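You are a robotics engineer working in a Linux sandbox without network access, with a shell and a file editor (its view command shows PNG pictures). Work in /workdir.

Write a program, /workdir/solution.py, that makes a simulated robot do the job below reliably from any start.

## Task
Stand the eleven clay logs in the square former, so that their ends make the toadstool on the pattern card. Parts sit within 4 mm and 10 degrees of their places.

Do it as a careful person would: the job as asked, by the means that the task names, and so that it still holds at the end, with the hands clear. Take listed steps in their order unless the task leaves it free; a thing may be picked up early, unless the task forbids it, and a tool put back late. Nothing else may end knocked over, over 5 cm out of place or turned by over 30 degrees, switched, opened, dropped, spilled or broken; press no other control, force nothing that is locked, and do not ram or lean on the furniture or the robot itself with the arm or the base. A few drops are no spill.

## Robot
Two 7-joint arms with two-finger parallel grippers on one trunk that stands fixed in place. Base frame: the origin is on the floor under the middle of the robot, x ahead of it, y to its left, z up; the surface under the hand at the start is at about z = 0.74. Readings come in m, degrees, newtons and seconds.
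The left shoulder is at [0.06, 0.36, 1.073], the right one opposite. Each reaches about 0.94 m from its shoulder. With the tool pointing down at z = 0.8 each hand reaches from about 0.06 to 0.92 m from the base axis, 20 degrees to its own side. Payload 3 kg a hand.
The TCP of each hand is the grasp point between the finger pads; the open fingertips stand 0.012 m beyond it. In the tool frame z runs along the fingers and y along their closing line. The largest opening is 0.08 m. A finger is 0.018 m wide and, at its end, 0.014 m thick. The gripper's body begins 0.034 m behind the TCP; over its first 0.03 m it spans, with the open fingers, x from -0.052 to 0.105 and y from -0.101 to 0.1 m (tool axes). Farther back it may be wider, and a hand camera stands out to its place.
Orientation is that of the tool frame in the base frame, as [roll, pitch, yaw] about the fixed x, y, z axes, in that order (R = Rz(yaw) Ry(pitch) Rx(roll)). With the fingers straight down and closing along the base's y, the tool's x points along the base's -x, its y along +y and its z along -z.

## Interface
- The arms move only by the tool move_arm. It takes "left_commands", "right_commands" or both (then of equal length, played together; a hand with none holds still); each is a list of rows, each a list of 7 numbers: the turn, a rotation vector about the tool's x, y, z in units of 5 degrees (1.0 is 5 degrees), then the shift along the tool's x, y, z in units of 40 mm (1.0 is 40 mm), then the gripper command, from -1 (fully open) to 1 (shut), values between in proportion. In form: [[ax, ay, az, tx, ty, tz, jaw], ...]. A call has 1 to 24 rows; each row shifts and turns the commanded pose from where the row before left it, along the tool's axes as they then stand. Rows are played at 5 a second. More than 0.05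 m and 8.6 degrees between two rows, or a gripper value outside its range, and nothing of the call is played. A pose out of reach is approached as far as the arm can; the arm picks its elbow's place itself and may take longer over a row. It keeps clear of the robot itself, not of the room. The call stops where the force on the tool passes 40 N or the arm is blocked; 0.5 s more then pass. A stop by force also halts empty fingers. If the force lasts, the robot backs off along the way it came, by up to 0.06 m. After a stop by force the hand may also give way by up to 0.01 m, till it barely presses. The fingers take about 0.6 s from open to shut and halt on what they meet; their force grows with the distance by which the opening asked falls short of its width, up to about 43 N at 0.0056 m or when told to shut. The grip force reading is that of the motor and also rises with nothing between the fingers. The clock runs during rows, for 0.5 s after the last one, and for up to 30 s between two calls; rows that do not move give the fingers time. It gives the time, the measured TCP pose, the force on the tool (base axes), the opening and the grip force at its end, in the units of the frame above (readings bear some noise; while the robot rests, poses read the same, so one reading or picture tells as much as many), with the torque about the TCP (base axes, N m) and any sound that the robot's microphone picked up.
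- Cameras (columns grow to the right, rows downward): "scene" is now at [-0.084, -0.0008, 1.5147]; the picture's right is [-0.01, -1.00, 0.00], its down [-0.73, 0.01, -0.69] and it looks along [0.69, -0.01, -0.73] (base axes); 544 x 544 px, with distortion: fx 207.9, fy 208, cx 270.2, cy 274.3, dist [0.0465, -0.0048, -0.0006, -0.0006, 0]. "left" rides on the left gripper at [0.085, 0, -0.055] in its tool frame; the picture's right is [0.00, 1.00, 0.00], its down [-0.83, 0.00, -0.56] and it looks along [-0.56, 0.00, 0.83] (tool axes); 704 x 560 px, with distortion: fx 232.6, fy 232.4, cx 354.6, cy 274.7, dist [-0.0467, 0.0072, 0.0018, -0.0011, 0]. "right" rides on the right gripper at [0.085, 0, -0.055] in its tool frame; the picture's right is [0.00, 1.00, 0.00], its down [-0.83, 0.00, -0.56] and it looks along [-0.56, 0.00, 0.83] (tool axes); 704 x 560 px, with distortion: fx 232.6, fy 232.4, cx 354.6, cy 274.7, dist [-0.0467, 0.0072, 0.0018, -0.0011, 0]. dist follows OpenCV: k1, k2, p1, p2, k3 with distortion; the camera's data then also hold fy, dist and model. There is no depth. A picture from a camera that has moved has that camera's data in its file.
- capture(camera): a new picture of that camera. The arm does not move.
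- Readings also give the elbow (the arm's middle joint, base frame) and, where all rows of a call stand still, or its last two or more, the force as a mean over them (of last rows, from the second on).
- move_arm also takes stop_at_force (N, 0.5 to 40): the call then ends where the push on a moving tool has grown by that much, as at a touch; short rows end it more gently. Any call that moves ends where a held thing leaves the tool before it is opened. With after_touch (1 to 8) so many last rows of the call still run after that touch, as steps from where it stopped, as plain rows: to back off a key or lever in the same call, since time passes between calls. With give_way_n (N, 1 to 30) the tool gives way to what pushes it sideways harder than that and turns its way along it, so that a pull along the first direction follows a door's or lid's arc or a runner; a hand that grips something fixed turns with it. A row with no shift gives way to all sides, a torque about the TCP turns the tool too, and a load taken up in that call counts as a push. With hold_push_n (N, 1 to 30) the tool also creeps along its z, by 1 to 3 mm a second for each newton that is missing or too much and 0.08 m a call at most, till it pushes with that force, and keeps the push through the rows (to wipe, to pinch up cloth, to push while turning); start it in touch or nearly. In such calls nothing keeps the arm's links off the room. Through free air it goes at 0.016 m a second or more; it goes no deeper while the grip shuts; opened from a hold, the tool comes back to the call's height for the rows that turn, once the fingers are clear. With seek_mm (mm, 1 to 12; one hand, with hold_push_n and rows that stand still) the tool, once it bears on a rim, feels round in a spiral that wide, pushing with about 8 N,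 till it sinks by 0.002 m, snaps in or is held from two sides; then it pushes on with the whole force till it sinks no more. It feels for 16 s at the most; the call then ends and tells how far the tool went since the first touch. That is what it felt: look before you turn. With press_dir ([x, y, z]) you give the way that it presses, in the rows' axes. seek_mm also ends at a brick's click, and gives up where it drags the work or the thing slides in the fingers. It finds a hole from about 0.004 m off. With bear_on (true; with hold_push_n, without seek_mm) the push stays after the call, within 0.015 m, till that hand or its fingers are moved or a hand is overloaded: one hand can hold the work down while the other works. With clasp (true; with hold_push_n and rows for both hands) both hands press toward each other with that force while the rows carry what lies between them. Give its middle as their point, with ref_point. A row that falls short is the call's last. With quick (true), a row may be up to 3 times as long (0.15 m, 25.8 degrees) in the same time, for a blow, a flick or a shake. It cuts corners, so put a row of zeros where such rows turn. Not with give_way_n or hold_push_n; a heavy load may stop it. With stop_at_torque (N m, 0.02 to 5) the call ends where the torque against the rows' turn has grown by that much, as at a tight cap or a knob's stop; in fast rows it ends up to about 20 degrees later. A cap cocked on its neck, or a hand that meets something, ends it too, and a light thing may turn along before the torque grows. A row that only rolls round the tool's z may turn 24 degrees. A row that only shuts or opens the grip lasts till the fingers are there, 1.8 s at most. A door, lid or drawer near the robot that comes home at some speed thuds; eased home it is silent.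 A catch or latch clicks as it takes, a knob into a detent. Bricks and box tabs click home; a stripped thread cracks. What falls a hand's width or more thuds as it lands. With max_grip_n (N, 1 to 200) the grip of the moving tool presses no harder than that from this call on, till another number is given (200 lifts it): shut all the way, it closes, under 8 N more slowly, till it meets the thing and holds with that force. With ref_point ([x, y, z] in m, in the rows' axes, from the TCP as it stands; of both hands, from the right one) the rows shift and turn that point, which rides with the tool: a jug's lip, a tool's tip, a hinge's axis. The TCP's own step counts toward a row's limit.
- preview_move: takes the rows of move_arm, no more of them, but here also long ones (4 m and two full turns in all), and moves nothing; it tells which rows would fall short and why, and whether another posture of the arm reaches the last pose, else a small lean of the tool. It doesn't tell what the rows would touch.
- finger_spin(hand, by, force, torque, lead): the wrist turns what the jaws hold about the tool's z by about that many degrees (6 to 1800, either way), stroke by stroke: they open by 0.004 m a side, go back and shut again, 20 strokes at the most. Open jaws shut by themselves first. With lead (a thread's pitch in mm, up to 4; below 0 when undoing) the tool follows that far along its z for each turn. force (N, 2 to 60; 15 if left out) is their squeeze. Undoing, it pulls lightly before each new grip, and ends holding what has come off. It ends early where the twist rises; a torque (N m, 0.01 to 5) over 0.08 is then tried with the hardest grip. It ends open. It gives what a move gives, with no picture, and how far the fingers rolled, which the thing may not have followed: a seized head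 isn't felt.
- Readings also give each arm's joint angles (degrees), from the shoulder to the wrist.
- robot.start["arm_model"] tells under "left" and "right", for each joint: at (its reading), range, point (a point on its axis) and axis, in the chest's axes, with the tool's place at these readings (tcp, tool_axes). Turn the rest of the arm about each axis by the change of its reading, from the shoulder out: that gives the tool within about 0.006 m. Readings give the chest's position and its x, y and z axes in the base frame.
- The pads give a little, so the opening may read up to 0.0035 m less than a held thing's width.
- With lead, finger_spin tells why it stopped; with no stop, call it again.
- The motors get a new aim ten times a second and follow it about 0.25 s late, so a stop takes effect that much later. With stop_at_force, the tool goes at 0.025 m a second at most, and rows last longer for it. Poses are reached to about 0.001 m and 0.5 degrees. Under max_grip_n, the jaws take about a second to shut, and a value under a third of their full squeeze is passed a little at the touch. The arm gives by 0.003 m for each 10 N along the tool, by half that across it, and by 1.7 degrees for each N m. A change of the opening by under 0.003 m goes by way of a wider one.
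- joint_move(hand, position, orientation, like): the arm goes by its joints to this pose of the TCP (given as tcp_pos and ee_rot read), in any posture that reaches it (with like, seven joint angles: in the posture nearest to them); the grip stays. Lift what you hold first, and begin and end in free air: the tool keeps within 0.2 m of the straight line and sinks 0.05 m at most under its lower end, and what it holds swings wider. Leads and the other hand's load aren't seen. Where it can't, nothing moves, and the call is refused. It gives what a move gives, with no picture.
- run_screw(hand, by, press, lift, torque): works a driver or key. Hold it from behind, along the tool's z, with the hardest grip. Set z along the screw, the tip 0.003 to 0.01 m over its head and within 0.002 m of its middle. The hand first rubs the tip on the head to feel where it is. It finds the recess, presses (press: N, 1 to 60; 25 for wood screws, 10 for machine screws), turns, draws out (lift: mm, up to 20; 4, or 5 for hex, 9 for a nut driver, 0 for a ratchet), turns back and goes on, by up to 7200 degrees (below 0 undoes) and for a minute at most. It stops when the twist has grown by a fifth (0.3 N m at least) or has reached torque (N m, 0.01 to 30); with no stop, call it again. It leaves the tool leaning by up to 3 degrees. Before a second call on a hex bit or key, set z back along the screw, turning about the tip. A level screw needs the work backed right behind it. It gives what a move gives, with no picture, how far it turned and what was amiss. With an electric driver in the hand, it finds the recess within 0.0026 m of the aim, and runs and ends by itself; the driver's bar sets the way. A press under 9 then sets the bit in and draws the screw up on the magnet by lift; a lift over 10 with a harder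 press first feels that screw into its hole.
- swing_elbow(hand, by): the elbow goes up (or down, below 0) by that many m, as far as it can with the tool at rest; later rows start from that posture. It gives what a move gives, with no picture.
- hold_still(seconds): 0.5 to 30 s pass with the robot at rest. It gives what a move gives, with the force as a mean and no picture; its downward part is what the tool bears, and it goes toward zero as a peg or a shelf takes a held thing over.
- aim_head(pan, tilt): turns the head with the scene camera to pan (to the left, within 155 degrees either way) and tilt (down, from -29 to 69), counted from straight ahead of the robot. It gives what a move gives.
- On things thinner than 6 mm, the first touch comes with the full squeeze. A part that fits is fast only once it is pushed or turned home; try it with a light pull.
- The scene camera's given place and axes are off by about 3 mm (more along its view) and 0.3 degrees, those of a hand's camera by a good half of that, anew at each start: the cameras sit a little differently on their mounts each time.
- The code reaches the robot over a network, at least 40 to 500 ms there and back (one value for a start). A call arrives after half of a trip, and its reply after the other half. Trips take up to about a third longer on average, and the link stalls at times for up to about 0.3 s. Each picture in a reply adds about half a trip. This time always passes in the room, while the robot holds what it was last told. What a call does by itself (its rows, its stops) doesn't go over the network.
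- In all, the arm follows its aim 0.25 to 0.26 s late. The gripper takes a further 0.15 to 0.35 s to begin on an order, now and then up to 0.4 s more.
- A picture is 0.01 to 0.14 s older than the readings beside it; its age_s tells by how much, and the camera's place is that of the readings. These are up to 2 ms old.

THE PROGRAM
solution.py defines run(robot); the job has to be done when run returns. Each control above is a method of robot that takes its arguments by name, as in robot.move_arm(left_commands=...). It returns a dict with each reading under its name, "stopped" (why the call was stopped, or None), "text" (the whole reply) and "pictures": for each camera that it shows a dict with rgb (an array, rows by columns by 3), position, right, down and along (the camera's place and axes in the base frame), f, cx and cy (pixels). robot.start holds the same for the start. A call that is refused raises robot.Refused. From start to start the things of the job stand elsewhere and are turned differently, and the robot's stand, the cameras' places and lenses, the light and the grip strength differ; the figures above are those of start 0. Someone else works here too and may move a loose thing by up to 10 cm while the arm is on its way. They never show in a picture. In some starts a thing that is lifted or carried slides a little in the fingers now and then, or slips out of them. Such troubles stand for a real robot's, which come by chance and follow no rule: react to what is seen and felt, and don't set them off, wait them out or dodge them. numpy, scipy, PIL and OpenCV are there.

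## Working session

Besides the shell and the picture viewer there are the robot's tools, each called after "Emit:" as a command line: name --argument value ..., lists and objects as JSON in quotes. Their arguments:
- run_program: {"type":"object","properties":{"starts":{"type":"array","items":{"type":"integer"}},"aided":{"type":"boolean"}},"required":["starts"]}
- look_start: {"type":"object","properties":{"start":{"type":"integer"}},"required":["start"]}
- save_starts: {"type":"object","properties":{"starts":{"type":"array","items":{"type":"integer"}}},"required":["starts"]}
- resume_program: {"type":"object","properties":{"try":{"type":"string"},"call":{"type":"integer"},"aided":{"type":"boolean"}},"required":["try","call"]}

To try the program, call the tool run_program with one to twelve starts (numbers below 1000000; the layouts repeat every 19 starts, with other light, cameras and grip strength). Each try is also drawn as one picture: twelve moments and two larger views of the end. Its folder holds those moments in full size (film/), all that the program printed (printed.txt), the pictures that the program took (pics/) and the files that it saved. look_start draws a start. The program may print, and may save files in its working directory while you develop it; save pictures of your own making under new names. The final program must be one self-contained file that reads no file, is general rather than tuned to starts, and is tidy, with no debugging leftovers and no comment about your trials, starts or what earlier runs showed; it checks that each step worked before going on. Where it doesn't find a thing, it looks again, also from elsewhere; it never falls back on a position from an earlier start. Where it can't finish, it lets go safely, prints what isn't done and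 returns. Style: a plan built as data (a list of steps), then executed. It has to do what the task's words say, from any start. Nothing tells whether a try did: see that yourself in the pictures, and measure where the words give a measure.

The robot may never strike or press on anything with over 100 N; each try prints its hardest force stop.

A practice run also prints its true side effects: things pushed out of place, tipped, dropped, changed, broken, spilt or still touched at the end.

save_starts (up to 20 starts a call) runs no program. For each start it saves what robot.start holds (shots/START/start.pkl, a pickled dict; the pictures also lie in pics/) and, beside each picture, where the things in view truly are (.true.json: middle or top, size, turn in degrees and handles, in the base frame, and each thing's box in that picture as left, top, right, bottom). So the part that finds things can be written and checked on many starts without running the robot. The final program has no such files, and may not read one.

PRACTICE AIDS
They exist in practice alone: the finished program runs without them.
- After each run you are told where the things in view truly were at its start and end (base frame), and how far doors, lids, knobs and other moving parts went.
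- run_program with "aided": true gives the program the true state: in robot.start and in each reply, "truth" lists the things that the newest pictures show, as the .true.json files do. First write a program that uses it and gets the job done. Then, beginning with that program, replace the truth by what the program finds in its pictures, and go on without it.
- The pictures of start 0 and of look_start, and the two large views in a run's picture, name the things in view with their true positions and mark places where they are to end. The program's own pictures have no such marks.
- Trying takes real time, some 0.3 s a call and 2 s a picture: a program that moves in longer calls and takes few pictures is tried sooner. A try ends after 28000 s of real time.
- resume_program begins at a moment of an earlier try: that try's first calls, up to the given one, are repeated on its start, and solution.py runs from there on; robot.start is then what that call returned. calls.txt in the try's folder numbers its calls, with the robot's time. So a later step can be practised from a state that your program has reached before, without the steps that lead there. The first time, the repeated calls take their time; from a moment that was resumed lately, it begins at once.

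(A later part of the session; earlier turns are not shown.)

```bash
cd /workdir && cat src/70_job.py src/80_work.py
```

```text
# ---------------------------------------------------------------- what is known, and how it is found out

FOUND = 0.45  # the share of a thing's edges that the pictures have to bear out
NOTHING = 1 * MM  # an opening of shut fingers with nothing between them

# Where the right hand looks from (x, y, z, heading, pitch); the left hand mirrors it. Each round looks from elsewhere.
LOOKOUTS = [
    [(0.52, -0.33, 1.0, 0, 0), (0.58, -0.19, 0.94, -40, -15), (0.64, -0.10, 0.93, 60, -20), (0.56, -0.08, 0.96, 5, 10)],
    [(0.46, -0.25, 0.97, -30, -20), (0.44, -0.08, 0.96, 30, -20), (0.62, -0.02, 0.96, -20, -10), (0.64, -0.24, 0.97, 15, -15)],
]
PARKED = (0.42, -0.48, 1.02, 0, 0)


class Trouble(Exception):
    """A step did not work, and is to be planned again from what is known now."""


def stands(log):
    return lean_of(log.pose) < 6 * DEG


def middle_of(log):
    return apply(log.pose, UP * LOG_HEIGHT / 2)


class Bench:
    """The things on the table, as far as the hands' cameras have shown them."""

    def __init__(self, robot):
        self.arms = [Arm(robot, hand) for hand in HANDS]
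        self.rounds = itertools.cycle(LOOKOUTS)
        self.card = self.furniture = self.former = self.busy = self.holder = self.held = None
        self.logs, self.lost = {}, {}
        self.facing_chosen = False

    def home(self, name, offset=(0, 0), height=FLOOR):
        return self.former.pose @ flat_pose(*(SHAPES[name].home + offset), height, 0)

    def over_former(self, log):
        return np.abs(apply(inverse(self.former.pose), middle_of(log))[:2]).max() < OUTER

    def near_home(self, name, shift, rotation):
        return name in self.logs and not apart(self.home(name), self.logs[name].pose, shift, rotation)

    def in_cell(self, name):
        return self.near_home(name, 6 * MM, 15 * DEG) and self.logs[name].pose[2, 3] < TABLE + FLOOR + 2.5 * MM

    def strays(self):
        return [name for name, log in self.logs.items() if self.over_former(log) and not self.in_cell(name)]

    def things(self):
        return [thing for thing in (self.former, self.held, *self.logs.values()) if thing]

    def room(self, without=None):
        return Room(self.furniture, [self.former] + [log for name, log in self.logs.items() if name != without])

    def before_card(self, points):
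        behind, aside = np.moveaxis((points - self.card.pose[:2, 3]) @ self.card.pose[:2, :2], -1, 0)
        return behind < np.where(np.abs(aside) < CARD_WIDTH / 2, 0, 0.1)

    def forget(self, name):
        if name in self.logs:
            self.lost[name] = self.logs.pop(name)

    # Moving the hands

    def move(self, arm, *poses, **options):
        reached = arm.move(*poses, **options)
        if self.held and self.holder.opening < NOTHING:
            log, self.held = self.held, None
            self.lost[log.shape.name] = Thing(log.shape, self.holder.pose @ log.pose)
            raise Trouble(f"the {log.shape.name} log slipped out of the fingers")
        return reached

    def go_to(self, arm, x, y, z, heading, pitch):
        goal = tool_pose((x, -arm.side * y, z), -arm.side * heading * DEG, pitch * DEG)
        return self.move(arm, *(free_way(arm, arm.aim, goal, self.room()) if self.former else [goal]), rest=3)

    def use(self, arm):
        """Only one arm is over the table at a time."""
        for other in self.arms:
            if other is not arm and self.busy in (other, None) and not self.go_to(other, *PARKED):
                raise Trouble(f"the {other.hand} hand did not get out of the way")
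        self.busy = arm

    def travel(self, arm, goal):
        self.use(arm)
        if not self.move(arm, *free_way(arm, arm.aim, goal, self.room()), rest=3):
            raise Trouble(f"the {arm.hand} hand did not arrive ({arm.stopped})")

    def open_unless_holding(self, arm):
        if not (self.held and arm is self.holder):
            arm.asked_opening = MAX_OPENING

    # Looking

    def look_around(self):
        views, lookouts = [], next(self.rounds)
        for arm in sorted(self.arms, key=lambda arm: arm is not self.busy):
            self.use(arm)
            self.open_unless_holding(arm)
            for lookout in lookouts:
                self.go_to(arm, *lookout)
                views.append(arm.look())
        return views

    def look_at(self, spot):
        """Close views of a spot on the table from several sides; what is known there is measured again."""
        point, room, views = np.r_[spot[:2], TABLE + 25 * MM], self.room(), []
        options = [(arm, viewpoints(arm, point, room)) for arm in self.arms]
        arm, poses = max(options, key=lambda pair: np.std([pose[:2, 3] for pose in pair[1]] or [0], axis=0).sum()
                         + 0.01 * (pair[0] is self.busy) + 0.05 * pair[0].side * spot[1])
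        self.use(arm)
        for pose in poses:
            self.open_unless_holding(arm)
            self.move(arm, *free_way(arm, arm.aim, pose, room), rest=3)
            views.append(arm.look())
        self.review(views)
        return views

    def survey(self):
        views = self.look_around()
        evidence = Evidence(views, WORKSPACE, 4 * MM)
        card_match, card_poses = evidence.search(card_probes(), angles(13, 2, -12))[0]
        if card_match < 0.6:
            raise Trouble("the pattern card is not to be seen")
        self.card = Thing(CARD, card_poses[0])
        block_match, block_poses = evidence.search(block_probes(), angles(180, 10))[0]
        block = Thing(BLOCK, block_poses[0])
        former = Thing(FORMER, evidence.search(former_probes(), angles(90, 7.5), 1, self.before_card)[0][1][0])
        fit([self.card, block, former], views, (), (12, 8, 5, 3))
        fit([former], views, (), (5, 3, 1.5), calibrate=True)
        if former.score < 0.35:
            raise Trouble("the former is not to be seen")
        self.former, self.furniture = former, furniture(self.card, block if block_match > 0.45 else None)
        for names in (["yellow", "brown", "cream", "dark green", "light green"], list(SHAPES)):
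            self.logs = find_standing(names, views, [former], self.before_card)
            fit(self.things(), views, (), (6, 4, 2.5, 1.5), calibrate=True)
        for name, shape in SHAPES.items():
            if self.logs.setdefault(name, Thing(shape, former.pose)).score < 0.5:
                self.forget(name)

    def search_former(self, views, area):
        before = self.former.pose
        pose = Evidence(views, area, 3.5 * MM).search(former_probes(), angles(90, 6), 1, self.before_card)[0][1][0]
        trial = Thing(FORMER, flat_pose(*pose[:3, 3], yaw_of(before) + wrap(yaw_of(pose) - yaw_of(before), math.pi / 2)))
        fit([trial], views, [self.held] if self.held else [], (14, 8, 4, 2.5, 1.5))
        return trial

    def check_former(self, views):
        """Measure the former again, and look for it if it is gone; the logs in it go along."""
        before, found = self.former.pose, Thing(FORMER, self.former.pose)
        fit([found], views, self.things(), (7, 4, 2.5, 1.5))
        if found.score < FOUND:
            around = before[:2, 3] + np.array([(-0.2, -0.2), (0.2, 0.2)])
            found = max(found, self.search_former(views, around), key=lambda thing: thing.score)
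        left_the_spot = found.score < 0.35
        if left_the_spot:
            found = self.search_former(self.look_around(), WORKSPACE)
            if found.score < 0.35:
                raise Trouble("the former is not to be seen")
        inside = [log for log in (*self.logs.values(), *self.lost.values()) if self.over_former(log)]
        for log in inside:
            log.pose = found.pose @ inverse(before) @ log.pose
        self.former = found
        if left_the_spot or apart(before, found.pose, 6 * MM, 6 * DEG):
            self.facing_chosen &= bool(inside)
            raise Trouble("the former has been moved")

    def measure(self, log, views, closely):
        """The log as the views show it, about where it was; closely, or when in doubt, with other guesses too."""
        doubt, reach, guesses = LOOSE, 7, []
        if stands(log) and self.over_former(log):
            doubt, reach = SEATED if len(views) == 1 else WEDGED, 4
            steps = [*stacked(square(2.2 * MM), 0), *(UP * rise * MM for rise in (-8, -4, 4, 8, 13, 22) if len(views) > 1)]
            guesses = [shifted(log.pose, step) for step in steps]
        elif abs(apply(log.pose, log.shape.corners)[:, 2].min() - TABLE) < 0.01 * MM:
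            doubt, guesses = RESTING, [log.pose @ flat_pose(0, 0, 0, yaw) for yaw in angles(360, 30, 30) if stands(log)]
        found = best_fit(log.shape, [log.pose], views, self.things(), doubt, reach)
        if guesses and (closely or found.score < 0.6):
            other = best_fit(log.shape, guesses, views, self.things(), doubt, reach)
            found = other if other.score > found.score + 0.02 else found
        return found

    def review(self, views, closely=None):
        """Measure again what the views show well, and forget the logs that are not where they were."""
        def shown(thing):
            near = [view for view in views if np.linalg.norm(view.eye - thing.pose[:3, 3]) < 0.3]
            return sum(share_seen(view, thing, self.things()) for view in near) > 0.3

        if shown(self.former):
            self.check_former(views)
        for name, log in list(self.logs.items()):
            if name == closely or shown(log):
                found = self.measure(log, views, name == closely)
                if found.score < (0.3 if len(views) == 1 and self.over_former(log) else FOUND):
                    self.forget(name)
                else:
                    self.logs[name] = found

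    def identify(self, colour, spot, views):
        """Tells whether a lost log of this colour is at the spot, in whatever way it has come to lie."""
        lost = [log for log in self.lost.values() if log.shape.colour == colour]
        fits = [self.measure(log, views, True) for log in lost
                if stands(log) and self.over_former(log) and np.linalg.norm(log.pose[:2, 3] - spot[:2]) < FLANGE]
        if all(log.score < 0.6 for log in fits):
            hull = Hull(colour, spot, views, self.things())
            fits += [fit_anyhow(log.shape, hull, views, self.things()) for log in lost if hull.strength > 0.15]
        for log in sorted(fits, key=lambda log: -log.score):
            if log.score > FOUND and all(other.shape.gaps(other.pose, middle_of(log)[None]) > 0 for other in self.logs.values()):
                self.logs[log.shape.name] = log
                del self.lost[log.shape.name]
                return True
        return False

    def patches(self, colour, views, last):
        """Spots where the views show the colour and no known log explains it, the likeliest first."""
        def allowed(points):
            unexplained = [np.linalg.norm(points - middle_of(log)[:2], axis=-1) > 20 * MM
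                           for log in self.logs.values() if log.shape.colour == colour]
            return np.all([self.before_card(points), np.abs(points[..., 1] - self.card.pose[1, 3]) < 0.47, *unexplained], axis=0)

        evidence, spots = Evidence(views, WORKSPACE, 4 * MM), []
        places = [(match, poses[0][:2, 3]) for height in (8 * MM, 24 * MM)
                  for match, poses in evidence.search(patch_probes(colour, height), [0], 5, allowed) if match > 0.25]
        for _, spot in sorted(places, key=lambda place: 2 * np.linalg.norm(place[1] - last) - place[0]):
            if all(np.linalg.norm(spot - other) > 30 * MM for other in spots):
                spots.append(spot)
        return spots[:3]

    def find_lost(self):
        """Look for a lost log where it was last, then around there, then all over the table."""
        name, log = next(iter(self.lost.items()))
        colour, last = log.shape.colour, self.former.pose[:2, 3] if self.over_former(log) else middle_of(log)[:2]
        views = self.look_at(last)
        if self.identify(colour, last, views):
            return
        for look in (lambda: views, self.look_around):
            if any(self.identify(colour, spot, self.look_at(spot)) for spot in self.patches(colour, look(), last)):
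                return
        raise Trouble(f"the {name} log is not to be seen")

    def check_held(self, view):
        """Measure the log in the fingers, where it may have slid or swung. Tells whether it has not swung."""
        def best(swings, doubt):
            pads = pose_of(position=UP * PAD_END)
            trials = [self.held.moved(shifted(pads @ pose_of(turn((0, swing, 0))) @ inverse(pads) @ self.held.pose,
                                              -view.tool[2, :3] * slide * MM)) for swing in swings for slide in (0, 2, 4, 6)]
            for trial in trials:
                fit([trial], [view], self.things(), (4, 2.5, 1.5), doubt)
            return max(trials, key=lambda trial: trial.score)

        straight, swung = best([0], IN_FINGERS), best([-3 * DEG, 3 * DEG], SWUNG)
        found = swung if swung.score > straight.score + 0.05 else straight
        self.held = found if found.score > FOUND else self.held.moved(self.held.pose)
        return found is straight


# ---------------------------------------------------------------- handling the logs

SQUEEZE = 20
UPRIGHT = np.eye(4)


def alike(one, other):
    return one.arm is other.arm and not apart(one.tool, other.tool, 6 * MM, 10 * DEG)


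class Job(Bench):
    def __init__(self, robot):
        super().__init__(robot)
        self.holds = {name: for_arms(upright_holds(shape), self.arms) for name, shape in SHAPES.items()}
        self.turning = cache(lambda name: Turning(SHAPES[name], self.arms))
        self.failed = {name: [] for name in SHAPES}
        self.entries, self.presses = Counter(), Counter()
        self.shift = None
        self.approved = False

    # Choosing

    def room_to_pick(self, name):
        return self.room(without=name if stands(self.logs[name]) else None)

    def picking(self, name):
        """What each hold costs where the log is now. One that has failed on it costs more."""
        pose, room = self.logs[name].pose, self.room_to_pick(name)
        return cache(lambda hold: cost_at(hold, pose, room)[0] + 2 * sum(alike(hold, other) for other in self.failed[name]))

    def placing(self, name):
        pose, room = self.home(name, height=FLOOR + 8 * MM), Room(self.furniture, [self.former])
        return cache(lambda hold: cost_at(hold, pose, room)[0] + 15 * (not hold.firm))

    def route(self, name):
        """The cost of the best way for a standing log into the former, its hold there, and whether that can pick it too."""
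        holds, picking, placing = [(hold.cost, hold) for hold in self.holds[name]], self.picking(name), self.placing(name)
        placed, hold = cheapest(holds, placing)
        relayed = RELAY_COST + cheapest(holds, picking)[0] + placed
        cost, direct = cheapest(holds, lambda hold: picking(hold) + placing(hold), relayed)
        return (cost, direct, True) if cost < relayed else (relayed, hold, False)

    def choose_facing(self):
        """The former is square, so the picture may face any of its sides: take the one that suits the arms."""
        start, options = self.former.pose, []
        for yaw in angles(360, 90):
            self.former.pose = start @ flat_pose(0, 0, 0, yaw)
            cost = sum(min(self.route(name)[0], 60) for name, log in self.logs.items() if stands(log))
            options.append((cost - 3 * self.former.pose[0, 1], self.former.pose))
        self.former.pose, self.facing_chosen = cheapest(options)[1], True

    def free_spot(self, shift, start, room):
        """A free place on the table where the hold can put the log down and a following one can take it up."""
        def way(spot):
            step, rotation = np.linalg.norm(difference(start, spot @ shift.put), axis=1)
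            return shift.hold.arm.strain(spot @ shift.put @ shift.hold.tool) + 5 * step + 0.2 * rotation

        def use(spot):
            return (min((cost_at(hold, spot @ shift.rest, room)[0] for hold in shift.then), default=0)
                    + cost_at(shift.hold, spot @ shift.put, room)[0])

        places = itertools.product(np.arange(0.46, 0.73, 0.025), self.card.pose[1, 3] + np.arange(-0.18, 0.19, 0.03))
        spots = [flat_pose(*place, TABLE, yaw) for place in places
                 if np.linalg.norm(room.points[:, :2] - place, axis=1).min() > 0.06 for yaw in angles(360, 30)]
        return cheapest(((way(spot), spot) for spot in spots), use)[1]

    def entry(self, shape, gap):
        """The least offset from its place at which a log passes the logs in the former by this gap."""
        skins = [apply(log.pose, log.shape.skin) for log in self.logs.values() if self.over_former(log)]
        points = np.vstack([np.zeros(3), *skins])
        offsets = [level(angle)[:2] * radius * MM for radius in range(17) for angle in angles(360, 15)]
        return min(offsets, key=lambda offset: 0.1 * np.linalg.norm(offset)
                   - min(shape.gaps(self.home(shape.name, offset), points).min(), gap))

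    # Taking and letting go

    def pick(self, name, shift):
        hold, arm, expected = shift.hold, shift.hold.arm, self.logs[name].pose
        tool, self.approved = expected @ hold.tool, False
        self.use(arm)
        arm.asked_opening = cost_at(hold, expected, self.room_to_pick(name))[1]
        hover = max(25 * MM, TABLE + LOG_TOPS + 8 * MM - tool[2, 3] + hand_depth(-tool[2, :3], arm.asked_opening))
        self.failed[name].append(hold)
        self.travel(arm, raised(tool, hover))
        self.failed[name].pop()
        self.review([arm.look()], closely=name)
        if self.lost or apart(expected, self.logs[name].pose, 6 * MM, 10 * DEG):
            raise Trouble(f"the {next(iter(self.lost), name)} log is not as it was")
        log = self.logs[name]
        tool = log.pose @ hold.tool
        self.failed[name].append(hold)
        if self.room_to_pick(name).clearance(arm, tool, arm.asked_opening) < 0.5 * MM:
            raise Trouble(f"the fingers have no room at the {name} log")
        if arm.move(raised(tool, hover - 13 * MM), tool, stop_at_force=5):
            arm.settle(tool, 1 * MM, stop_at_force=5)
        if apart(arm.pose, tool, 3 * MM, 3 * DEG):
            self.back_off(arm, name, f"the fingers met something at the {name} log")
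        miss = difference(hold.tool, inverse(log.pose) @ arm.pose)[0] @ hold.tool[:3, :3]
        opening = arm.asked_opening
        arm.set_opening(0, max_grip_n=SQUEEZE)
        if not max(hold.width - 3.2 * MM if hold.firm else hold.width / 2, NOTHING) < arm.opening < hold.width + 2.5 * MM:
            arm.set_opening(opening)
            self.back_off(arm, name, f"the {name} log is not as wide in the fingers as it should be")
        self.failed[name].pop()
        del self.logs[name]
        self.held = Thing(log.shape, shifted(inverse(hold.tool), -miss * (1, 0, 1)), held=True)
        self.holder, self.shift = arm, shift

    def back_off(self, arm, name, why):
        arm.move(raised(arm.aim, 40 * MM))
        self.forget(name)
        raise Trouble(why)

    def let_go(self, resting):
        """Open the fingers a little, lift the hand off the log, and see how it stands."""
        arm, name = self.holder, self.held.shape.name
        arm.set_opening(arm.opening + 7 * MM)
        self.logs[name], self.held = Thing(SHAPES[name], resting), None
        if self.shift.hold not in self.holds[name]:
            arm.move(raised(arm.aim, 50 * MM))
            return self.forget(name)
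        arm.move(raised(arm.aim, 20 * MM), rest=0)
        arm.asked_opening = MAX_OPENING
        arm.move(raised(arm.aim, 15 * MM), rest=4)
        return self.review([arm.look()], closely=name)

    def put_down(self, spot):
        arm, put = self.holder, spot @ self.shift.put
        self.travel(arm, raised(put, LOG_TOPS) @ inverse(self.held.pose))
        self.check_held(arm.look())
        tool = put @ inverse(self.held.pose)
        if self.move(arm, raised(tool, 4 * MM), stop_at_force=4):
            self.move(arm, raised(tool, -3 * MM), step=1 * MM, stop_at_force=2)
        elif arm.pose[2, 3] > tool[2, 3] + 10 * MM:
            self.furniture = np.vstack([self.furniture, spot[:3, 3]])
            raise Trouble("something is in the way on the table")
        self.let_go(spot @ self.shift.rest)

    def put_aside(self):
        spot = self.free_spot(self.shift, self.holder.pose @ self.held.pose, self.room())
        if spot is None:
            raise Trouble("there is no free place on the table")
        self.put_down(spot)

    def move_on_table(self, name, then=()):
        """Take a log and put it down in a free place, a step nearer to standing. Tells whether there was a way."""
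        log, picking, room = self.logs[name], self.picking(name), self.room(without=name)
        shifts = ([(hold.cost, Shift(hold, UPRIGHT, UPRIGHT, then)) for hold in self.holds[name]] if stands(log)
                  else list(self.turning(name).shifts(log.pose)))
        for _ in range(12):
            shift = cheapest(shifts, lambda shift: picking(shift.hold))[1]
            if not shift:
                break
            hold, spot = shift.hold, self.free_spot(shift, log.pose, room)
            if spot is not None:
                take, put = log.pose @ hold.tool, spot @ shift.put @ hold.tool
                self.use(hold.arm)
                if hold.arm.can_follow(free_way(hold.arm, hold.arm.aim, take, room) + free_way(hold.arm, take, put, room)):
                    self.pick(name, shift)
                    self.put_down(spot)
                    return True
            shifts = [(cost, other) for cost, other in shifts if not alike(other.hold, hold)]
        return False

    def make_room(self, names):
        """Move away the nearest log that crowds one of these."""
        points = np.vstack([apply(self.logs[name].pose, SHAPES[name].skin) for name in names])
        gaps = {name: log.shape.gaps(log.pose, points).min() for name, log in self.logs.items() if name not in names}
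        if not any(self.move_on_table(name) for name in sorted(gaps, key=gaps.get) if gaps[name] < 35 * MM):
            raise Trouble(f"no grip reaches the {names[0]} log")

    # In the former

    def set_in(self):
        """Lower the held log past its neighbours' tops well clear of them, slide it inward, and lower it past the rim."""
        arm, shape, name = self.holder, self.held.shape, self.held.shape.name
        setbacks = min(self.entries[name], 2)
        self.entries[name] += 1
        entry = self.entry(shape, (5 + setbacks) * MM)
        corners, wall = shape.outline + shape.home, INNER - (1.2 + 0.3 * setbacks) * MM
        off_walls = (wall - corners.max(0)).clip(max=0) - (wall + corners.min(0)).clip(max=0)

        def tool(offset, height):
            return self.home(name, offset, height) @ inverse(self.held.pose)

        def look():
            view = arm.look()
            straight = self.check_held(view)
            self.check_former([view])
            if self.held.score < FOUND or (not straight and setbacks < 2):
                raise Trouble(f"the {name} log has moved in the fingers")

        def lower(what, *poses, **options):
            if not self.move(arm, *poses, stop_at_force=3, **options):
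                for other in [other for other, log in self.logs.items() if self.over_former(log)][-1:]:
                    self.forget(other)
                raise Trouble(f"the {name} log met {what}")

        self.travel(arm, tool(entry, LOG_TOPS + 8 * MM))
        look()
        lower("something above the rim", tool(entry, LOG_TOPS + 3 * MM), tool(entry, RIM + 4 * MM),
              tool(off_walls, RIM + 4 * MM), step=3 * MM, rest=3)
        look()
        lower("the rim", tool(off_walls, RIM + 3 * MM))
        arm.settle(tool(off_walls, RIM + 3 * MM), 0.7 * MM, stop_at_force=3)
        lower("the rim", tool(off_walls, RIM - 4 * MM), step=1.2 * MM, rest=0)
        room = self.room()
        height = next((height for height in np.arange(FLOOR - 0.5 * MM, RIM - 8 * MM, 0.5 * MM)
                       if all(room.clearance(arm, tool((0, 0), height), arm.opening + gap) > 1 * MM for gap in (0, 7 * MM))),
                      RIM - 8 * MM)
        seat = tool((0, 0), height)
        self.move(arm, tool((0, 0), RIM - 8 * MM), seat, step=2 * MM, stop_at_force=3)
        if arm.pose[2, 3] > seat[2, 3] + 2.5 * MM:
            self.move(arm, seat, step=1.5 * MM, stop_at_force=8)
        self.let_go(self.home(name))
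        if not self.near_home(name, 2.5 * MM, 6 * DEG) or self.logs[name].score < 0.55:
            self.forget(name)

    def press_home(self, name):
        """With shut fingertips on its top, press a log down to the floor and draw it towards its place."""
        self.presses[name] += 1
        self.approved = False
        pose, room = raised(self.logs[name].pose, GRIP_DEPTH), self.room()
        hold = cheapest(((hold.cost, replace(hold, width=0)) for hold in self.holds[name]),
                        lambda hold: cost_at(hold, raised(pose, 10 * MM), room)[0])[1]
        if not hold:
            raise Trouble(f"no hand reaches the top of the {name} log")
        arm, tool, seat = hold.arm, pose @ hold.tool, raised(self.home(name), GRIP_DEPTH) @ hold.tool
        self.use(arm)
        arm.asked_opening = 0
        self.travel(arm, raised(tool, 12 * MM))
        arm.move(raised(tool, seat[2, 3] - tool[2, 3] - 2 * MM), step=1.5 * MM, stop_at_force=10)
        arm.move(shifted(arm.aim, (seat - tool)[:3, 3] * (1, 1, 0)), step=1 * MM, stop_at_force=12)
        arm.move(raised(arm.aim, 20 * MM))
        self.forget(name)

    # The steps of the plan

    def clear_former(self):
        strays = sorted(self.strays(), key=lambda name: -middle_of(self.logs[name])[2])
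        if self.near_home(strays[0], RIM - FLOOR - 4 * MM, 12 * DEG) and self.presses[strays[0]] < 2:
            self.press_home(strays[0])
        elif not any(self.move_on_table(name) for name in strays):
            self.make_room(strays)

    def advance(self, name):
        """Put the log into the former if one hold can do it, or else make the next move on the way there."""
        _, hold, direct = self.route(name) if stands(self.logs[name]) else (0, None, False)
        if direct:
            self.pick(name, Shift(hold, UPRIGHT, UPRIGHT, [hold]))
            self.set_in()
        elif stands(self.logs[name]) and not hold:
            raise Trouble(f"no hand reaches the place of the {name} log")
        elif not self.move_on_table(name, [hold] if hold else []):
            self.make_room([name])

    def inspect(self):
        """Measure the whole picture from several sides, and press home a log that is out by much."""
        self.look_at(self.former.pose[:2, 3])
        if self.lost or self.strays():
            return
        worst = max(SHAPES, key=lambda name: np.linalg.norm(difference(self.home(name), self.logs[name].pose)[0]))
        if not self.near_home(worst, 3.4 * MM, math.inf) and self.presses[worst] < 2:
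            return self.press_home(worst)
        off = [name for name in SHAPES if not self.near_home(name, 4 * MM, 10 * DEG)]
        if off:
            raise Trouble("out of place: " + ", ".join(off))
        self.approved = True

    def withdraw(self):
        for arm in [self.busy] if self.busy else self.arms:
            self.open_unless_holding(arm)
            if not self.go_to(arm, *PARKED):
                raise Trouble(f"the {arm.hand} hand did not get clear")
        self.busy = None


# ---------------------------------------------------------------- the plan

# From the middle outward, so that each log has an open side to come in from.
ORDER = ["brown", "large red", "cream", "small red", "medium red", "small blue", "large blue",
         "dark green", "light green", "yellow", "curved blue"]


@dataclass(frozen=True)
class Step:
    aim: str
    done: Callable
    act: Callable
    tries: int


def make_plan(job):
    return [
        Step("have no log in the fingers", lambda: not job.held, job.put_aside, 4),
        Step("find the card and the former", lambda: job.former is not None, job.survey, 4),
        Step("know where every log is", lambda: not job.lost, job.find_lost, 3),
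        Step("choose the side that the picture faces", lambda: job.facing_chosen, job.choose_facing, 1),
        Step("have no stray log in the former", lambda: not job.strays(), job.clear_former, 4),
        *(Step(f"stand the {name} log in its place", partial(job.in_cell, name), partial(job.advance, name), 9) for name in ORDER),
        Step("check the finished picture", lambda: job.approved, job.inspect, 2),
        Step("take the hands clear", lambda: job.busy is None, job.withdraw, 3),
    ]


def execute(plan, refused, most_acts=150):
    """Work on the first step that is not done, so that what gets undone is done again, till a step has failed too often."""
    failures = Counter()
    for _ in range(most_acts):
        step = next((step for step in plan if not step.done()), None)
        if step is None or failures[step] == step.tries:
            break
        try:
            step.act()
        except (Trouble, refused) as trouble:
            failures[step] += 1
            print(f"Trying to {step.aim}: {trouble}.")
        if step.done():
            failures[step] = 0


def run(robot):
    job = Job(robot)
    plan = make_plan(job)
    execute(plan, robot.Refused)
    execute([plan[0], plan[-1]], robot.Refused)
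    undone = [step.aim for step in plan if not step.done()]
    print("Not done: " + "; ".join(undone) + "." if undone else "The toadstool stands in the former.")
```

```bash
cd /workdir && cat src/30_view.py src/35_fit.py src/40_find.py
```

```text
# ---------------------------------------------------------------- pictures and model fitting

OPPONENT = np.float32([[0.33, 0.33, 0.33], [0.8, -0.8, 0.0], [0.4, 0.4, -0.8]])
SLOPE_FILTER = np.float32([[-0.027, -0.216, -0.484, 0, 0.484, 0.216, 0.027]])


def sample(image, pixels):
    """The image's values at a two-dimensional array of pixels."""
    return cv2.remap(image, np.float32(pixels), None, cv2.INTER_LINEAR, borderMode=cv2.BORDER_REPLICATE)


def camera_pose(picture):
    left, _, right = np.linalg.svd(np.array([picture["right"], picture["down"], picture["along"]], float).T)
    return pose_of(left @ right, picture["position"])


class Mount:
    """Where a hand's camera is said to sit on the tool, and where it is found to sit."""

    def __init__(self, stated):
        self.stated, self.pose = stated, stated.copy()


class View:
    def __init__(self, picture, tool, mount, opening):
        self.tool, self.mount = tool, mount
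        self.fingers = hand_shape(opening)
        self.rgb = np.ascontiguousarray(picture["rgb"], np.uint8)
        self.focal = np.array([picture["f"], picture.get("fy", picture["f"])])
        self.centre = np.array([picture["cx"], picture["cy"]])
        self.dist = np.array(picture.get("dist", np.zeros(5)), float)
        self.size = np.array(self.rgb.shape[1::-1])
        self.maps = {}

    @property
    def camera(self):
        return self.tool @ self.mount.pose

    @property
    def eye(self):
        return self.camera[:3, 3]

    def project(self, points):
        """Pixels of points; those behind or far beside the camera land far outside the picture."""
        local = apply(inverse(self.camera), points)
        depth = np.maximum(local[..., 2], 1e-4)
        x, y = local[..., 0] / depth, local[..., 1] / depth
        k1, k2, p1, p2, k3 = self.dist
        r2 = np.minimum(x * x + y * y, 5.0)
        radial = 1 + r2 * (k1 + r2 * (k2 + r2 * k3))
        cx, cy = x.clip(-2.3, 2.3), y.clip(-2.3, 2.3)
        bent = np.stack([x * radial + 2 * p1 * cx * cy + p2 * (r2 + 2 * cx * cx),
                         y * radial + 2 * p2 * cx * cy + p1 * (r2 + 2 * cy * cy)], -1)
        return (bent * self.focal + self.centre).clip(-5000, 5000)

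    def rays(self, pixels):
        matrix = np.array([[self.focal[0], 0, self.centre[0]], [0, self.focal[1], self.centre[1]], [0, 0, 1]])
        flat = cv2.undistortPointsIter(np.float64(pixels).reshape(-1, 1, 2), matrix, self.dist, None, None, (1, 20, 0))
        return np.c_[flat[:, 0], np.ones(len(flat))] @ self.camera[:3, :3].T

    def on_level(self, pixels, z):
        rays = self.rays(pixels)
        return self.eye + rays * ((z - self.eye[2]) / np.minimum(rays[:, 2], -1e-3))[:, None]

    def inside(self, pixels, border=4):
        columns, rows = pixels[..., 0], pixels[..., 1]
        return (np.minimum(columns, rows) > border) & (columns < self.size[0] - 1 - border) & (rows < self.size[1] - 1 - border)

    @cached_property
    def clear(self):
        """1 where the hand does not hide the room."""
        grid = np.stack(np.meshgrid(*(np.arange(1.5, length, 4) for length in self.size)), -1)
        hidden = self.fingers.hides(self.tool, self.eye, self.eye + 0.3 * unit(self.rays(grid)), 1.5 * MM)
        return cv2.resize(np.uint8(~hidden).reshape(grid.shape[:2]), self.rgb.shape[1::-1])

    def colour_map(self, colour):
        """How well each pixel matches the colour, from 0 to 255. Grey counts where it has edges."""
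        if colour not in self.maps:
            levels = np.log(cv2.GaussianBlur(np.float32(self.rgb), (0, 0), 0.8) + 3)
            width, height = self.size
            palm = np.median(levels[height * 7 // 8::2, width // 6:-width // 6:2].reshape(-1, 3), axis=0)
            red, green, blue = cv2.split(levels - palm)
            redness, blueness, spread = TINTS[colour]
            red, blue = red - green, blue - green
            strength = ((red * redness + blue * blueness) / (redness ** 2 + blueness ** 2)).clip(SHEEN, 1)
            stray = ((red - strength * redness) ** 2 + (blue - strength * blueness) ** 2) / spread ** 2
            match = np.exp(-stray.clip(max=4) ** 2)
            if colour == "red":
                match = np.maximum(match, ndimage.binary_fill_holes(match > 0.3))
            if colour == "grey":
                slope = np.hypot(*np.gradient(green))
                match = cv2.GaussianBlur(match * (slope / 0.03).clip(0, 1), (0, 0), 1.5)
            self.maps[colour] = np.uint8(match * 255)
        return self.maps[colour]

    def shows(self, colour, pixels):
        return sample(self.colour_map(colour), pixels) / np.float32(255)

    def sees(self, pixels):
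        return self.inside(pixels) & (sample(self.clear, pixels) > 0)


@dataclass(eq=False)
class Thing:
    """A solid at a pose: in the base frame, or in the tool frame of the hand that holds it."""
    shape: Solid
    pose: np.ndarray
    held: bool = False
    score: float = 0.0

    def seen_from(self, view):
        return view.tool @ self.pose if self.held else self.pose

    def moved(self, pose):
        return Thing(self.shape, pose, self.held)


@dataclass
class Marks:
    """Points on a thing's edges as one view should show them."""
    points: np.ndarray
    pixels: np.ndarray
    normals: np.ndarray
    rim: np.ndarray
    bright: np.ndarray

    def only(self, keep):
        return Marks(*(values[keep] for values in vars(self).values()))


def may_overlap(view, one, other):
    sights = [apply(item.seen_from(view), item.shape.middle) - view.eye for item in (one, other)]
    spans = [math.asin(min(item.shape.radius / np.linalg.norm(sight), 1)) for item, sight in zip((one, other), sights)]
    return unit(sights[0]) @ unit(sights[1]) > math.cos(sum(spans))


def visible_marks(view, thing, others):
    shape, pose, eye = thing.shape, thing.seen_from(view), view.eye
    sight = unit(apply(inverse(pose), eye) - shape.points)
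    one, other = (sight * shape.face).sum(1), (sight * shape.other_face).sum(1)
    points = apply(pose, shape.points)
    pixels = view.project(points)
    keep = np.flatnonzero((np.maximum(one, other) > 0.02) & view.inside(pixels))
    blockers = [(shape, pose, -0.15 * MM)] * (len(shape.pieces) > 1) + [(view.fingers, view.tool, 0.6 * MM)]
    blockers += [(item.shape, item.seen_from(view), 0.2 * MM) for item in others
                 if item.shape is not shape and may_overlap(view, item, thing)]
    for solid, where, margin in blockers:
        if len(keep):
            keep = keep[~solid.hides(where, eye, points[keep], margin)]
    points, pixels, one, other = points[keep], pixels[keep], one[keep], other[keep]
    along = view.project(points + shape.tangents[keep] @ pose[:3, :3].T * 0.1 * MM) - pixels
    normals = unit(along)[:, ::-1] * (1, -1)
    faces = np.array([shape.face[keep], shape.other_face[keep]])
    seen, beyond = np.where((one > 0.02)[:, None], faces, faces[::-1])
    outward = beyond - seen * (seen * beyond).sum(1)[:, None]
    outward = view.project(points + outward @ pose[:3, :3].T * 0.1 * MM) - pixels
    normals *= np.where((normals * outward).sum(1) < 0, -1, 1)[:, None]
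    marks = Marks(shape.points[keep], pixels, normals, np.minimum(one, other) < 0.02, shape.bright[keep])
    return marks.only(np.linalg.norm(along, axis=1) > 0.02)


def measure_edges(view, marks, reach):
    """For each mark, the offset in pixels to the clearest edge across it, and that edge's contrast."""
    offsets = np.arange(-reach - 2, reach + 2.01, 0.5)
    lines = marks.pixels[:, None] + marks.normals[:, None] * offsets[None, :, None]
    along = (marks.normals[:, ::-1] * (1, -1))[:, None]
    profile = sum(np.float32(sample(view.rgb, lines + along * step)) for step in (-1, 0, 1)) / 3
    slope = cv2.filter2D(cv2.transform(profile, OPPONENT), -1, SLOPE_FILTER)
    slope[..., 0] *= np.where(marks.bright[:, None] & (slope[..., 0] > 0), 0.1, 1)
    contrast = np.sqrt(np.einsum("ijk,ijk->ij", slope, slope))
    peaks = (contrast >= np.roll(contrast, 1, 1)) & (contrast >= np.roll(contrast, -1, 1)) & (np.abs(offsets) <= reach)
    best = (contrast * peaks * np.exp(-0.5 * (offsets / reach) ** 2)).argmax(1).clip(1, len(offsets) - 2)
    rows = np.arange(len(best))
    low, top, high = (contrast[rows, best + k] for k in (-1, 0, 1))
    fine = (0.5 * (high - low) / np.maximum(2 * top - low - high, 1e-6)).clip(-0.5, 0.5)
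    return offsets[best] + 0.5 * fine, top * peaks[rows, best]


# How far a thing may be from where it is thought to be: shifts, then turns, in its outer axes.
RESTING = np.array([1.0, 1.0, 1e-6, 1e-6, 1e-6, 1.0])
LOOSE = np.array([10 * MM] * 3 + [20 * DEG] * 3)
SEATED = np.array([1 * MM, 1 * MM, 1e-6, 1e-6, 1e-6, 2 * DEG])
WEDGED = np.array([1 * MM, 1 * MM, 1 * MM, 1 * DEG, 1 * DEG, 2 * DEG])
IN_FINGERS = np.array([0.5 * MM, 1 * MM, 2 * MM, 1 * DEG, 0.3 * DEG, 2 * DEG])
SWUNG = np.array([1 * MM, 1 * MM, 2 * MM, 2 * DEG, 6 * DEG, 2 * DEG])
MOUNT_DOUBT = np.array([2 * MM] * 3 + [0.2 * DEG] * 3)


def stiffness(doubt, lever):
    """What holds a pose where it is, when the doubt is about a point at this lever from its origin."""
    at_point = np.eye(6)
    at_point[:3, 3:] = np.cross(np.eye(3), lever).T
    return at_point.T * doubt ** -2.0 @ at_point


def fit(things, views, others=(), reaches=(5, 3, 1.5), doubt=RESTING, calibrate=False):
    """Move the things till their edges lie on those in the pictures, and score each by how many do.

    A held thing turns about the pads. With calibrate, the cameras' mounts are adjusted too.
    """
    mounts = list({id(view.mount): view.mount for view in views}.values()) if calibrate else []
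    blocks = list(things) + mounts
    anchors = [thing.pose for thing in things] + [mount.stated for mount in mounts]
    springs = block_diag(*(stiffness(doubt, thing.held * (UP * PAD_END - thing.pose[:3, 3])) for thing in things),
                         *[np.diag(MOUNT_DOUBT ** -2.0)] * len(mounts))
    blockers = list(things) + list(others)
    for reach in reaches:
        found = []
        for view, thing in itertools.product(views, things):
            marks = visible_marks(view, thing, blockers)
            if len(marks.points) > 3:
                offsets, contrast = measure_edges(view, marks, reach)
                weights = (contrast / 8).clip(0, 1) ** 2 * np.where(marks.rim, 1, thing.shape.crease_weight)
                found.append((view, thing, marks, marks.pixels + marks.normals * offsets[:, None], weights))
        for scale in (0.5 * reach, 0.3 * reach, 0.25 * reach):
            normal = springs.copy()
            pull = springs @ np.concatenate([np.concatenate(difference(block.pose, anchor))
                                             for block, anchor in zip(blocks, anchors)])
            for view, thing, marks, targets, weights in found:
                points = apply(thing.seen_from(view), marks.points)
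                pixels = view.project(points[:, None] + np.vstack([np.zeros(3), np.eye(3) * 1e-5]))
                misses = ((targets - pixels[:, 0]) * marks.normals).sum(1)
                slopes = ((pixels[:, 1:] - pixels[:, :1]) * marks.normals[:, None]).sum(2) / 1e-5
                in_tool, slopes_in_tool = apply(inverse(view.tool), points), slopes @ view.tool[:3, :3]
                terms = [(thing, in_tool, slopes_in_tool) if thing.held else (thing, points, slopes)]
                terms += [(view.mount, in_tool, -slopes_in_tool)] * calibrate
                columns = np.concatenate([6 * blocks.index(block) + np.arange(6) for block, _, _ in terms])
                jacobian = np.hstack([np.c_[slope, np.cross(at - block.pose[:3, 3], slope)] for block, at, slope in terms])
                weighted = jacobian.T * weights / (1 + (misses / scale) ** 2) ** 2
                normal[np.ix_(columns, columns)] += weighted @ jacobian
                pull[columns] += weighted @ misses
            for block, step in zip(blocks, np.linalg.solve(normal, pull).reshape(-1, 6)):
                block.pose = nudged(block.pose, step)
    for thing in things:
        hits = total = 0.0
        for view, _, marks, targets, weights in (entry for entry in found if entry[1] is thing):
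            misses = ((targets - view.project(apply(thing.seen_from(view), marks.points))) * marks.normals).sum(1)
            worth = np.where(marks.rim, 1, thing.shape.crease_weight)
            hits += (np.exp(-0.5 * (misses / 0.6) ** 2) * (weights / worth * 8).clip(0, 1) * worth).sum()
            total += worth.sum()
        thing.score = hits / (total + 5)


# ---------------------------------------------------------------- searching the table

LAYER = 4 * MM
WORKSPACE = np.array([(0.25, -0.6), (1.1, 0.55)])


def probes(colour, points, weight=1.0):
    """Points where a colour should show, or with a weight below 0 should not."""
    return [(colour, point, weight / len(points)) for point in points]


def log_probes(shape):
    shadow = shape.outline[ConvexHull(shape.outline).vertices]
    outside = stacked(band(shadow, -7 * MM, -3 * MM, 4.5 * MM), LAYER, LOG_HEIGHT - LAYER)
    return probes(shape.colour, shape.core) + probes(shape.colour, outside, -0.7)


def patch_probes(colour, height):
    """A patch of colour of a log's size, whatever way the log lies."""
    ring = np.array([level(angle) for angle in angles(360, 30)])
    return probes(colour, ring * 8 * MM + UP * height) + probes(colour, ring * 45 * MM + UP * height, -1.0)


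def former_probes():
    inside = np.vstack([stacked(band(square(OUTER), 0, 6 * MM, 6 * MM), RIM),
                        stacked(band(square(FLANGE), 0, 7 * MM, 7 * MM), LEDGE)])
    return probes("grey", inside) + probes("grey", stacked(band(square(FLANGE), -18 * MM, -8 * MM, 10 * MM), 0), -0.7)


def block_probes():
    top = square(1) * BLOCK_HALF
    return (probes("wood", stacked(band(top, 2 * MM, 12 * MM, 10 * MM), BLOCK_HEIGHT))
            + probes("wood", stacked(band(top, -18 * MM, -8 * MM, 10 * MM), BLOCK_HEIGHT), -1.0))


def card_probes():
    lower = [CELLS[name] for name in ("dark green", "light green", "small blue", "cream", "large blue")]
    return [probe for colour, corners in lower
            for probe in probes(colour, on_print(band(np.array(corners) * MM, 0.5 * MM, 3 * MM, 3.2 * MM)), 0.2)]


class Evidence:
    """How strongly the views agree on each colour, on level grids over a patch of the table."""

    def __init__(self, views, corners, step):
        self.views, self.step = views, step
        self.grid = np.stack(np.meshgrid(*(np.arange(a, b, step) for a, b in zip(*corners)), indexing="ij"), -1)
        self.layers = {}

    def add_layers(self, marks):
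        wanted = {(colour, round(point[2] / LAYER)) for colour, point, _ in marks} - set(self.layers)
        for layer in {layer for _, layer in wanted}:
            points = np.dstack([self.grid, np.full(self.grid.shape[:2], TABLE + layer * LAYER)])
            sights = [(view, pixels, np.float32(view.sees(pixels)))
                      for view in self.views for pixels in [np.float32(view.project(points))]]
            for colour in (colour for colour, other in wanted if other == layer):
                agreed = sum(view.shows(colour, pixels) * seen for view, pixels, seen in sights)
                self.layers[colour, layer] = (agreed + 0.03) / (sum(seen for _, _, seen in sights) + 0.1)

    def match(self, marks, yaw):
        total = np.zeros(self.grid.shape[:2], np.float32)
        points = np.array([point for _, point, _ in marks]) @ turn(UP * yaw).T / (self.step, self.step, LAYER)
        rows, columns = total.shape
        for (colour, _, weight), (i, j, layer) in zip(marks, np.round(points).astype(int).tolist()):
            if abs(i) < rows and abs(j) < columns:
                part = self.layers[colour, layer][max(i, 0):rows + min(i, 0), max(j, 0):columns + min(j, 0)]
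                total[max(-i, 0):rows - max(i, 0), max(-j, 0):columns - max(j, 0)] += weight * part
        return total

    def search(self, marks, yaws, count=1, allowed=None):
        """The places that match best, each as its score and a pose for each yaw, the best one first."""
        self.add_layers(marks)
        scores = np.array([self.match(marks, yaw) for yaw in yaws])
        if allowed:
            scores[:, ~allowed(self.grid)] = -1
        places, near = [], math.ceil(10 * MM / self.step)
        for _ in range(count):
            i, j = np.unravel_index(scores.max(0).argmax(), scores.shape[1:])
            rows, columns = slice(max(i - near, 0), i + near + 1), slice(max(j - near, 0), j + near + 1)
            patch = scores[:, rows, columns].reshape(len(yaws), -1)
            spots = self.grid[rows, columns].reshape(-1, 2)[patch.argmax(1)]
            places.append((patch.max(), [flat_pose(*spots[k], TABLE, yaws[k]) for k in np.argsort(-patch.max(1))]))
            scores[:, max(i - 2 * near, 0):i + 2 * near, max(j - 2 * near, 0):j + 2 * near] = -1
        return places


def share_seen(view, thing, others):
    return len(visible_marks(view, thing, others).points) / len(thing.shape.points)


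def colour_at(view, colour, points, others):
    """How well the view shows the colour at the points, and which of them it sees at all."""
    pixels = view.project(points)[None]
    seen = view.sees(pixels)[0]
    for item in others:
        seen &= ~item.shape.hides(item.seen_from(view), view.eye, points, 0)
    return view.shows(colour, pixels)[0], seen


def colour_share(thing, views, others):
    """How much of what is visible of a log's body has the log's colour."""
    matches = [[0.0]]
    for view in views:
        near = [item for item in others if item.shape is not thing.shape and may_overlap(view, item, thing)]
        shown, seen = colour_at(view, thing.shape.colour, apply(thing.seen_from(view), thing.shape.core), near)
        matches.append(shown[seen])
    return float(np.concatenate(matches).mean())


def best_fit(shape, poses, views, others, doubt=RESTING, reach=7):
    """Fit a log from each of the poses, in the views that show the place best, and keep the best fit."""
    trials = [Thing(shape, pose) for pose in poses]
    views = sorted(views, key=lambda view: -share_seen(view, trials[0], others)
                   / np.linalg.norm(view.eye - poses[0][:3, 3]))[:4]
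    for count, reaches in ((1 if doubt is RESTING else 3, (reach, 4, 2)), (4, (4, 2.5, 1.5))):
        for trial in trials:
            fit([trial], views[:count], others, reaches, doubt)
        kinds = []
        for trial in sorted(trials, key=lambda trial: -trial.score):
            if all(apart(trial.pose, kind.pose, 3 * MM, 10 * DEG) for kind in kinds):
                kinds.append(trial)
        trials = kinds[:4]
    for trial in trials:
        trial.score *= min(colour_share(trial, views, others) / 0.6, 1)
    return max(trials, key=lambda trial: trial.score)


def find_standing(names, views, others, allowed):
    """The best reading of the views as these logs standing on the table, no two in one place."""
    evidence, found = Evidence(views, WORKSPACE, 3.5 * MM), {}
    for colour in {CELLS[name][0] for name in names}:
        group = [SHAPES[name] for name in names if CELLS[name][0] == colour]
        options = [[best_fit(shape, poses, views, others)
                    for score, poses in evidence.search(log_probes(shape), angles(360, 24), len(group) + 1, allowed)
                    if score > 0.35] + [None] for shape in group]
        readings = [[log for log in reading if log] for reading in itertools.product(*options)]
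        best = max((reading for reading in readings
                    if all(apart(a.pose, b.pose, 12 * MM, math.inf) for a, b in itertools.combinations(reading, 2))),
                   key=lambda reading: sum(log.score - 0.3 for log in reading))
        found.update({log.shape.name: log for log in best})
    return found


class Hull:
    """The space around a spot that no view denies a colour, on a grid."""
    STEP, SIZE = 3 * MM, 31

    def __init__(self, colour, spot, views, others):
        self.origin = np.r_[spot[:2] - self.STEP * (self.SIZE // 2), TABLE - self.STEP]
        points = self.origin + self.STEP * box(*[range(self.SIZE)] * 3)
        near = [item for item in others if np.linalg.norm(item.pose[:2, 3] - spot[:2]) < 0.12]
        shown, seen = np.swapaxes([colour_at(view, colour, points, near) for view in views], 0, 1)
        agreed = np.where(seen, shown, 1).min(0) * np.minimum(0.4 + 0.25 * seen.sum(0), 1)
        free = np.all([points[:, 2] > TABLE] + [item.shape.gaps(item.pose, points) > -MM for item in near], axis=0)
        self.values = ndimage.gaussian_filter(np.float32(agreed * free).reshape([self.SIZE] * 3), 0.6)
        blurred = ndimage.gaussian_filter(self.values, 2.5, mode="constant")
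        self.heart, self.strength = np.array(np.unravel_index(blurred.argmax(), blurred.shape)), blurred.max()

    def poses(self, shape, rotations, count):
        """The poses, among these turns, in which the log lies best within the hull."""
        margin = 20
        values, strides = np.pad(self.values, margin).ravel(), (self.SIZE + 2 * margin) ** np.array([2, 1, 0])
        middles = self.heart + box(*[range(-4, 5)] * 3).astype(int)
        body, starts, found = shape.core[::2] - UP * LOG_HEIGHT / 2, (middles + margin) @ strides, []
        for rotation in rotations:
            scores = values[starts[:, None] + np.round(body @ rotation.T / self.STEP).astype(int) @ strides].mean(1)
            middle = self.origin + self.STEP * middles[scores.argmax()]
            found.append((scores.max(), pose_of(rotation, middle - rotation @ UP * LOG_HEIGHT / 2)))
        return [pose for _, pose in sorted(found, key=lambda pair: -pair[0])[:count]]


def fit_anyhow(shape, hull, views, others):
    """Fit a log that may stand, lie or lean. Of fits that are about as good, the simpler one is taken."""
    def flat(rests, count):
        rotations = [turn(UP * yaw) @ shape.rests[index][0][:3, :3] for index in rests for yaw in angles(360, 15)]
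        poses = [raised(pose, TABLE - apply(pose, shape.corners)[:, 2].min()) for pose in hull.poses(shape, rotations, count)]
        return best_fit(shape, poses, views, others)

    fits = [(0.0, flat([0], 16))] + [(0.02, flat([index], 8)) for index in {end for _, end, _ in shape.rests[1:]}]
    if max(log.score for _, log in fits) < 0.7:
        poses = hull.poses(shape, Rotation.random(2500, 0).as_matrix(), 40)
        fits.append((0.06, best_fit(shape, poses, views, others, LOOSE)))
    return max(fits, key=lambda pair: pair[1].score - pair[0])[1]
```

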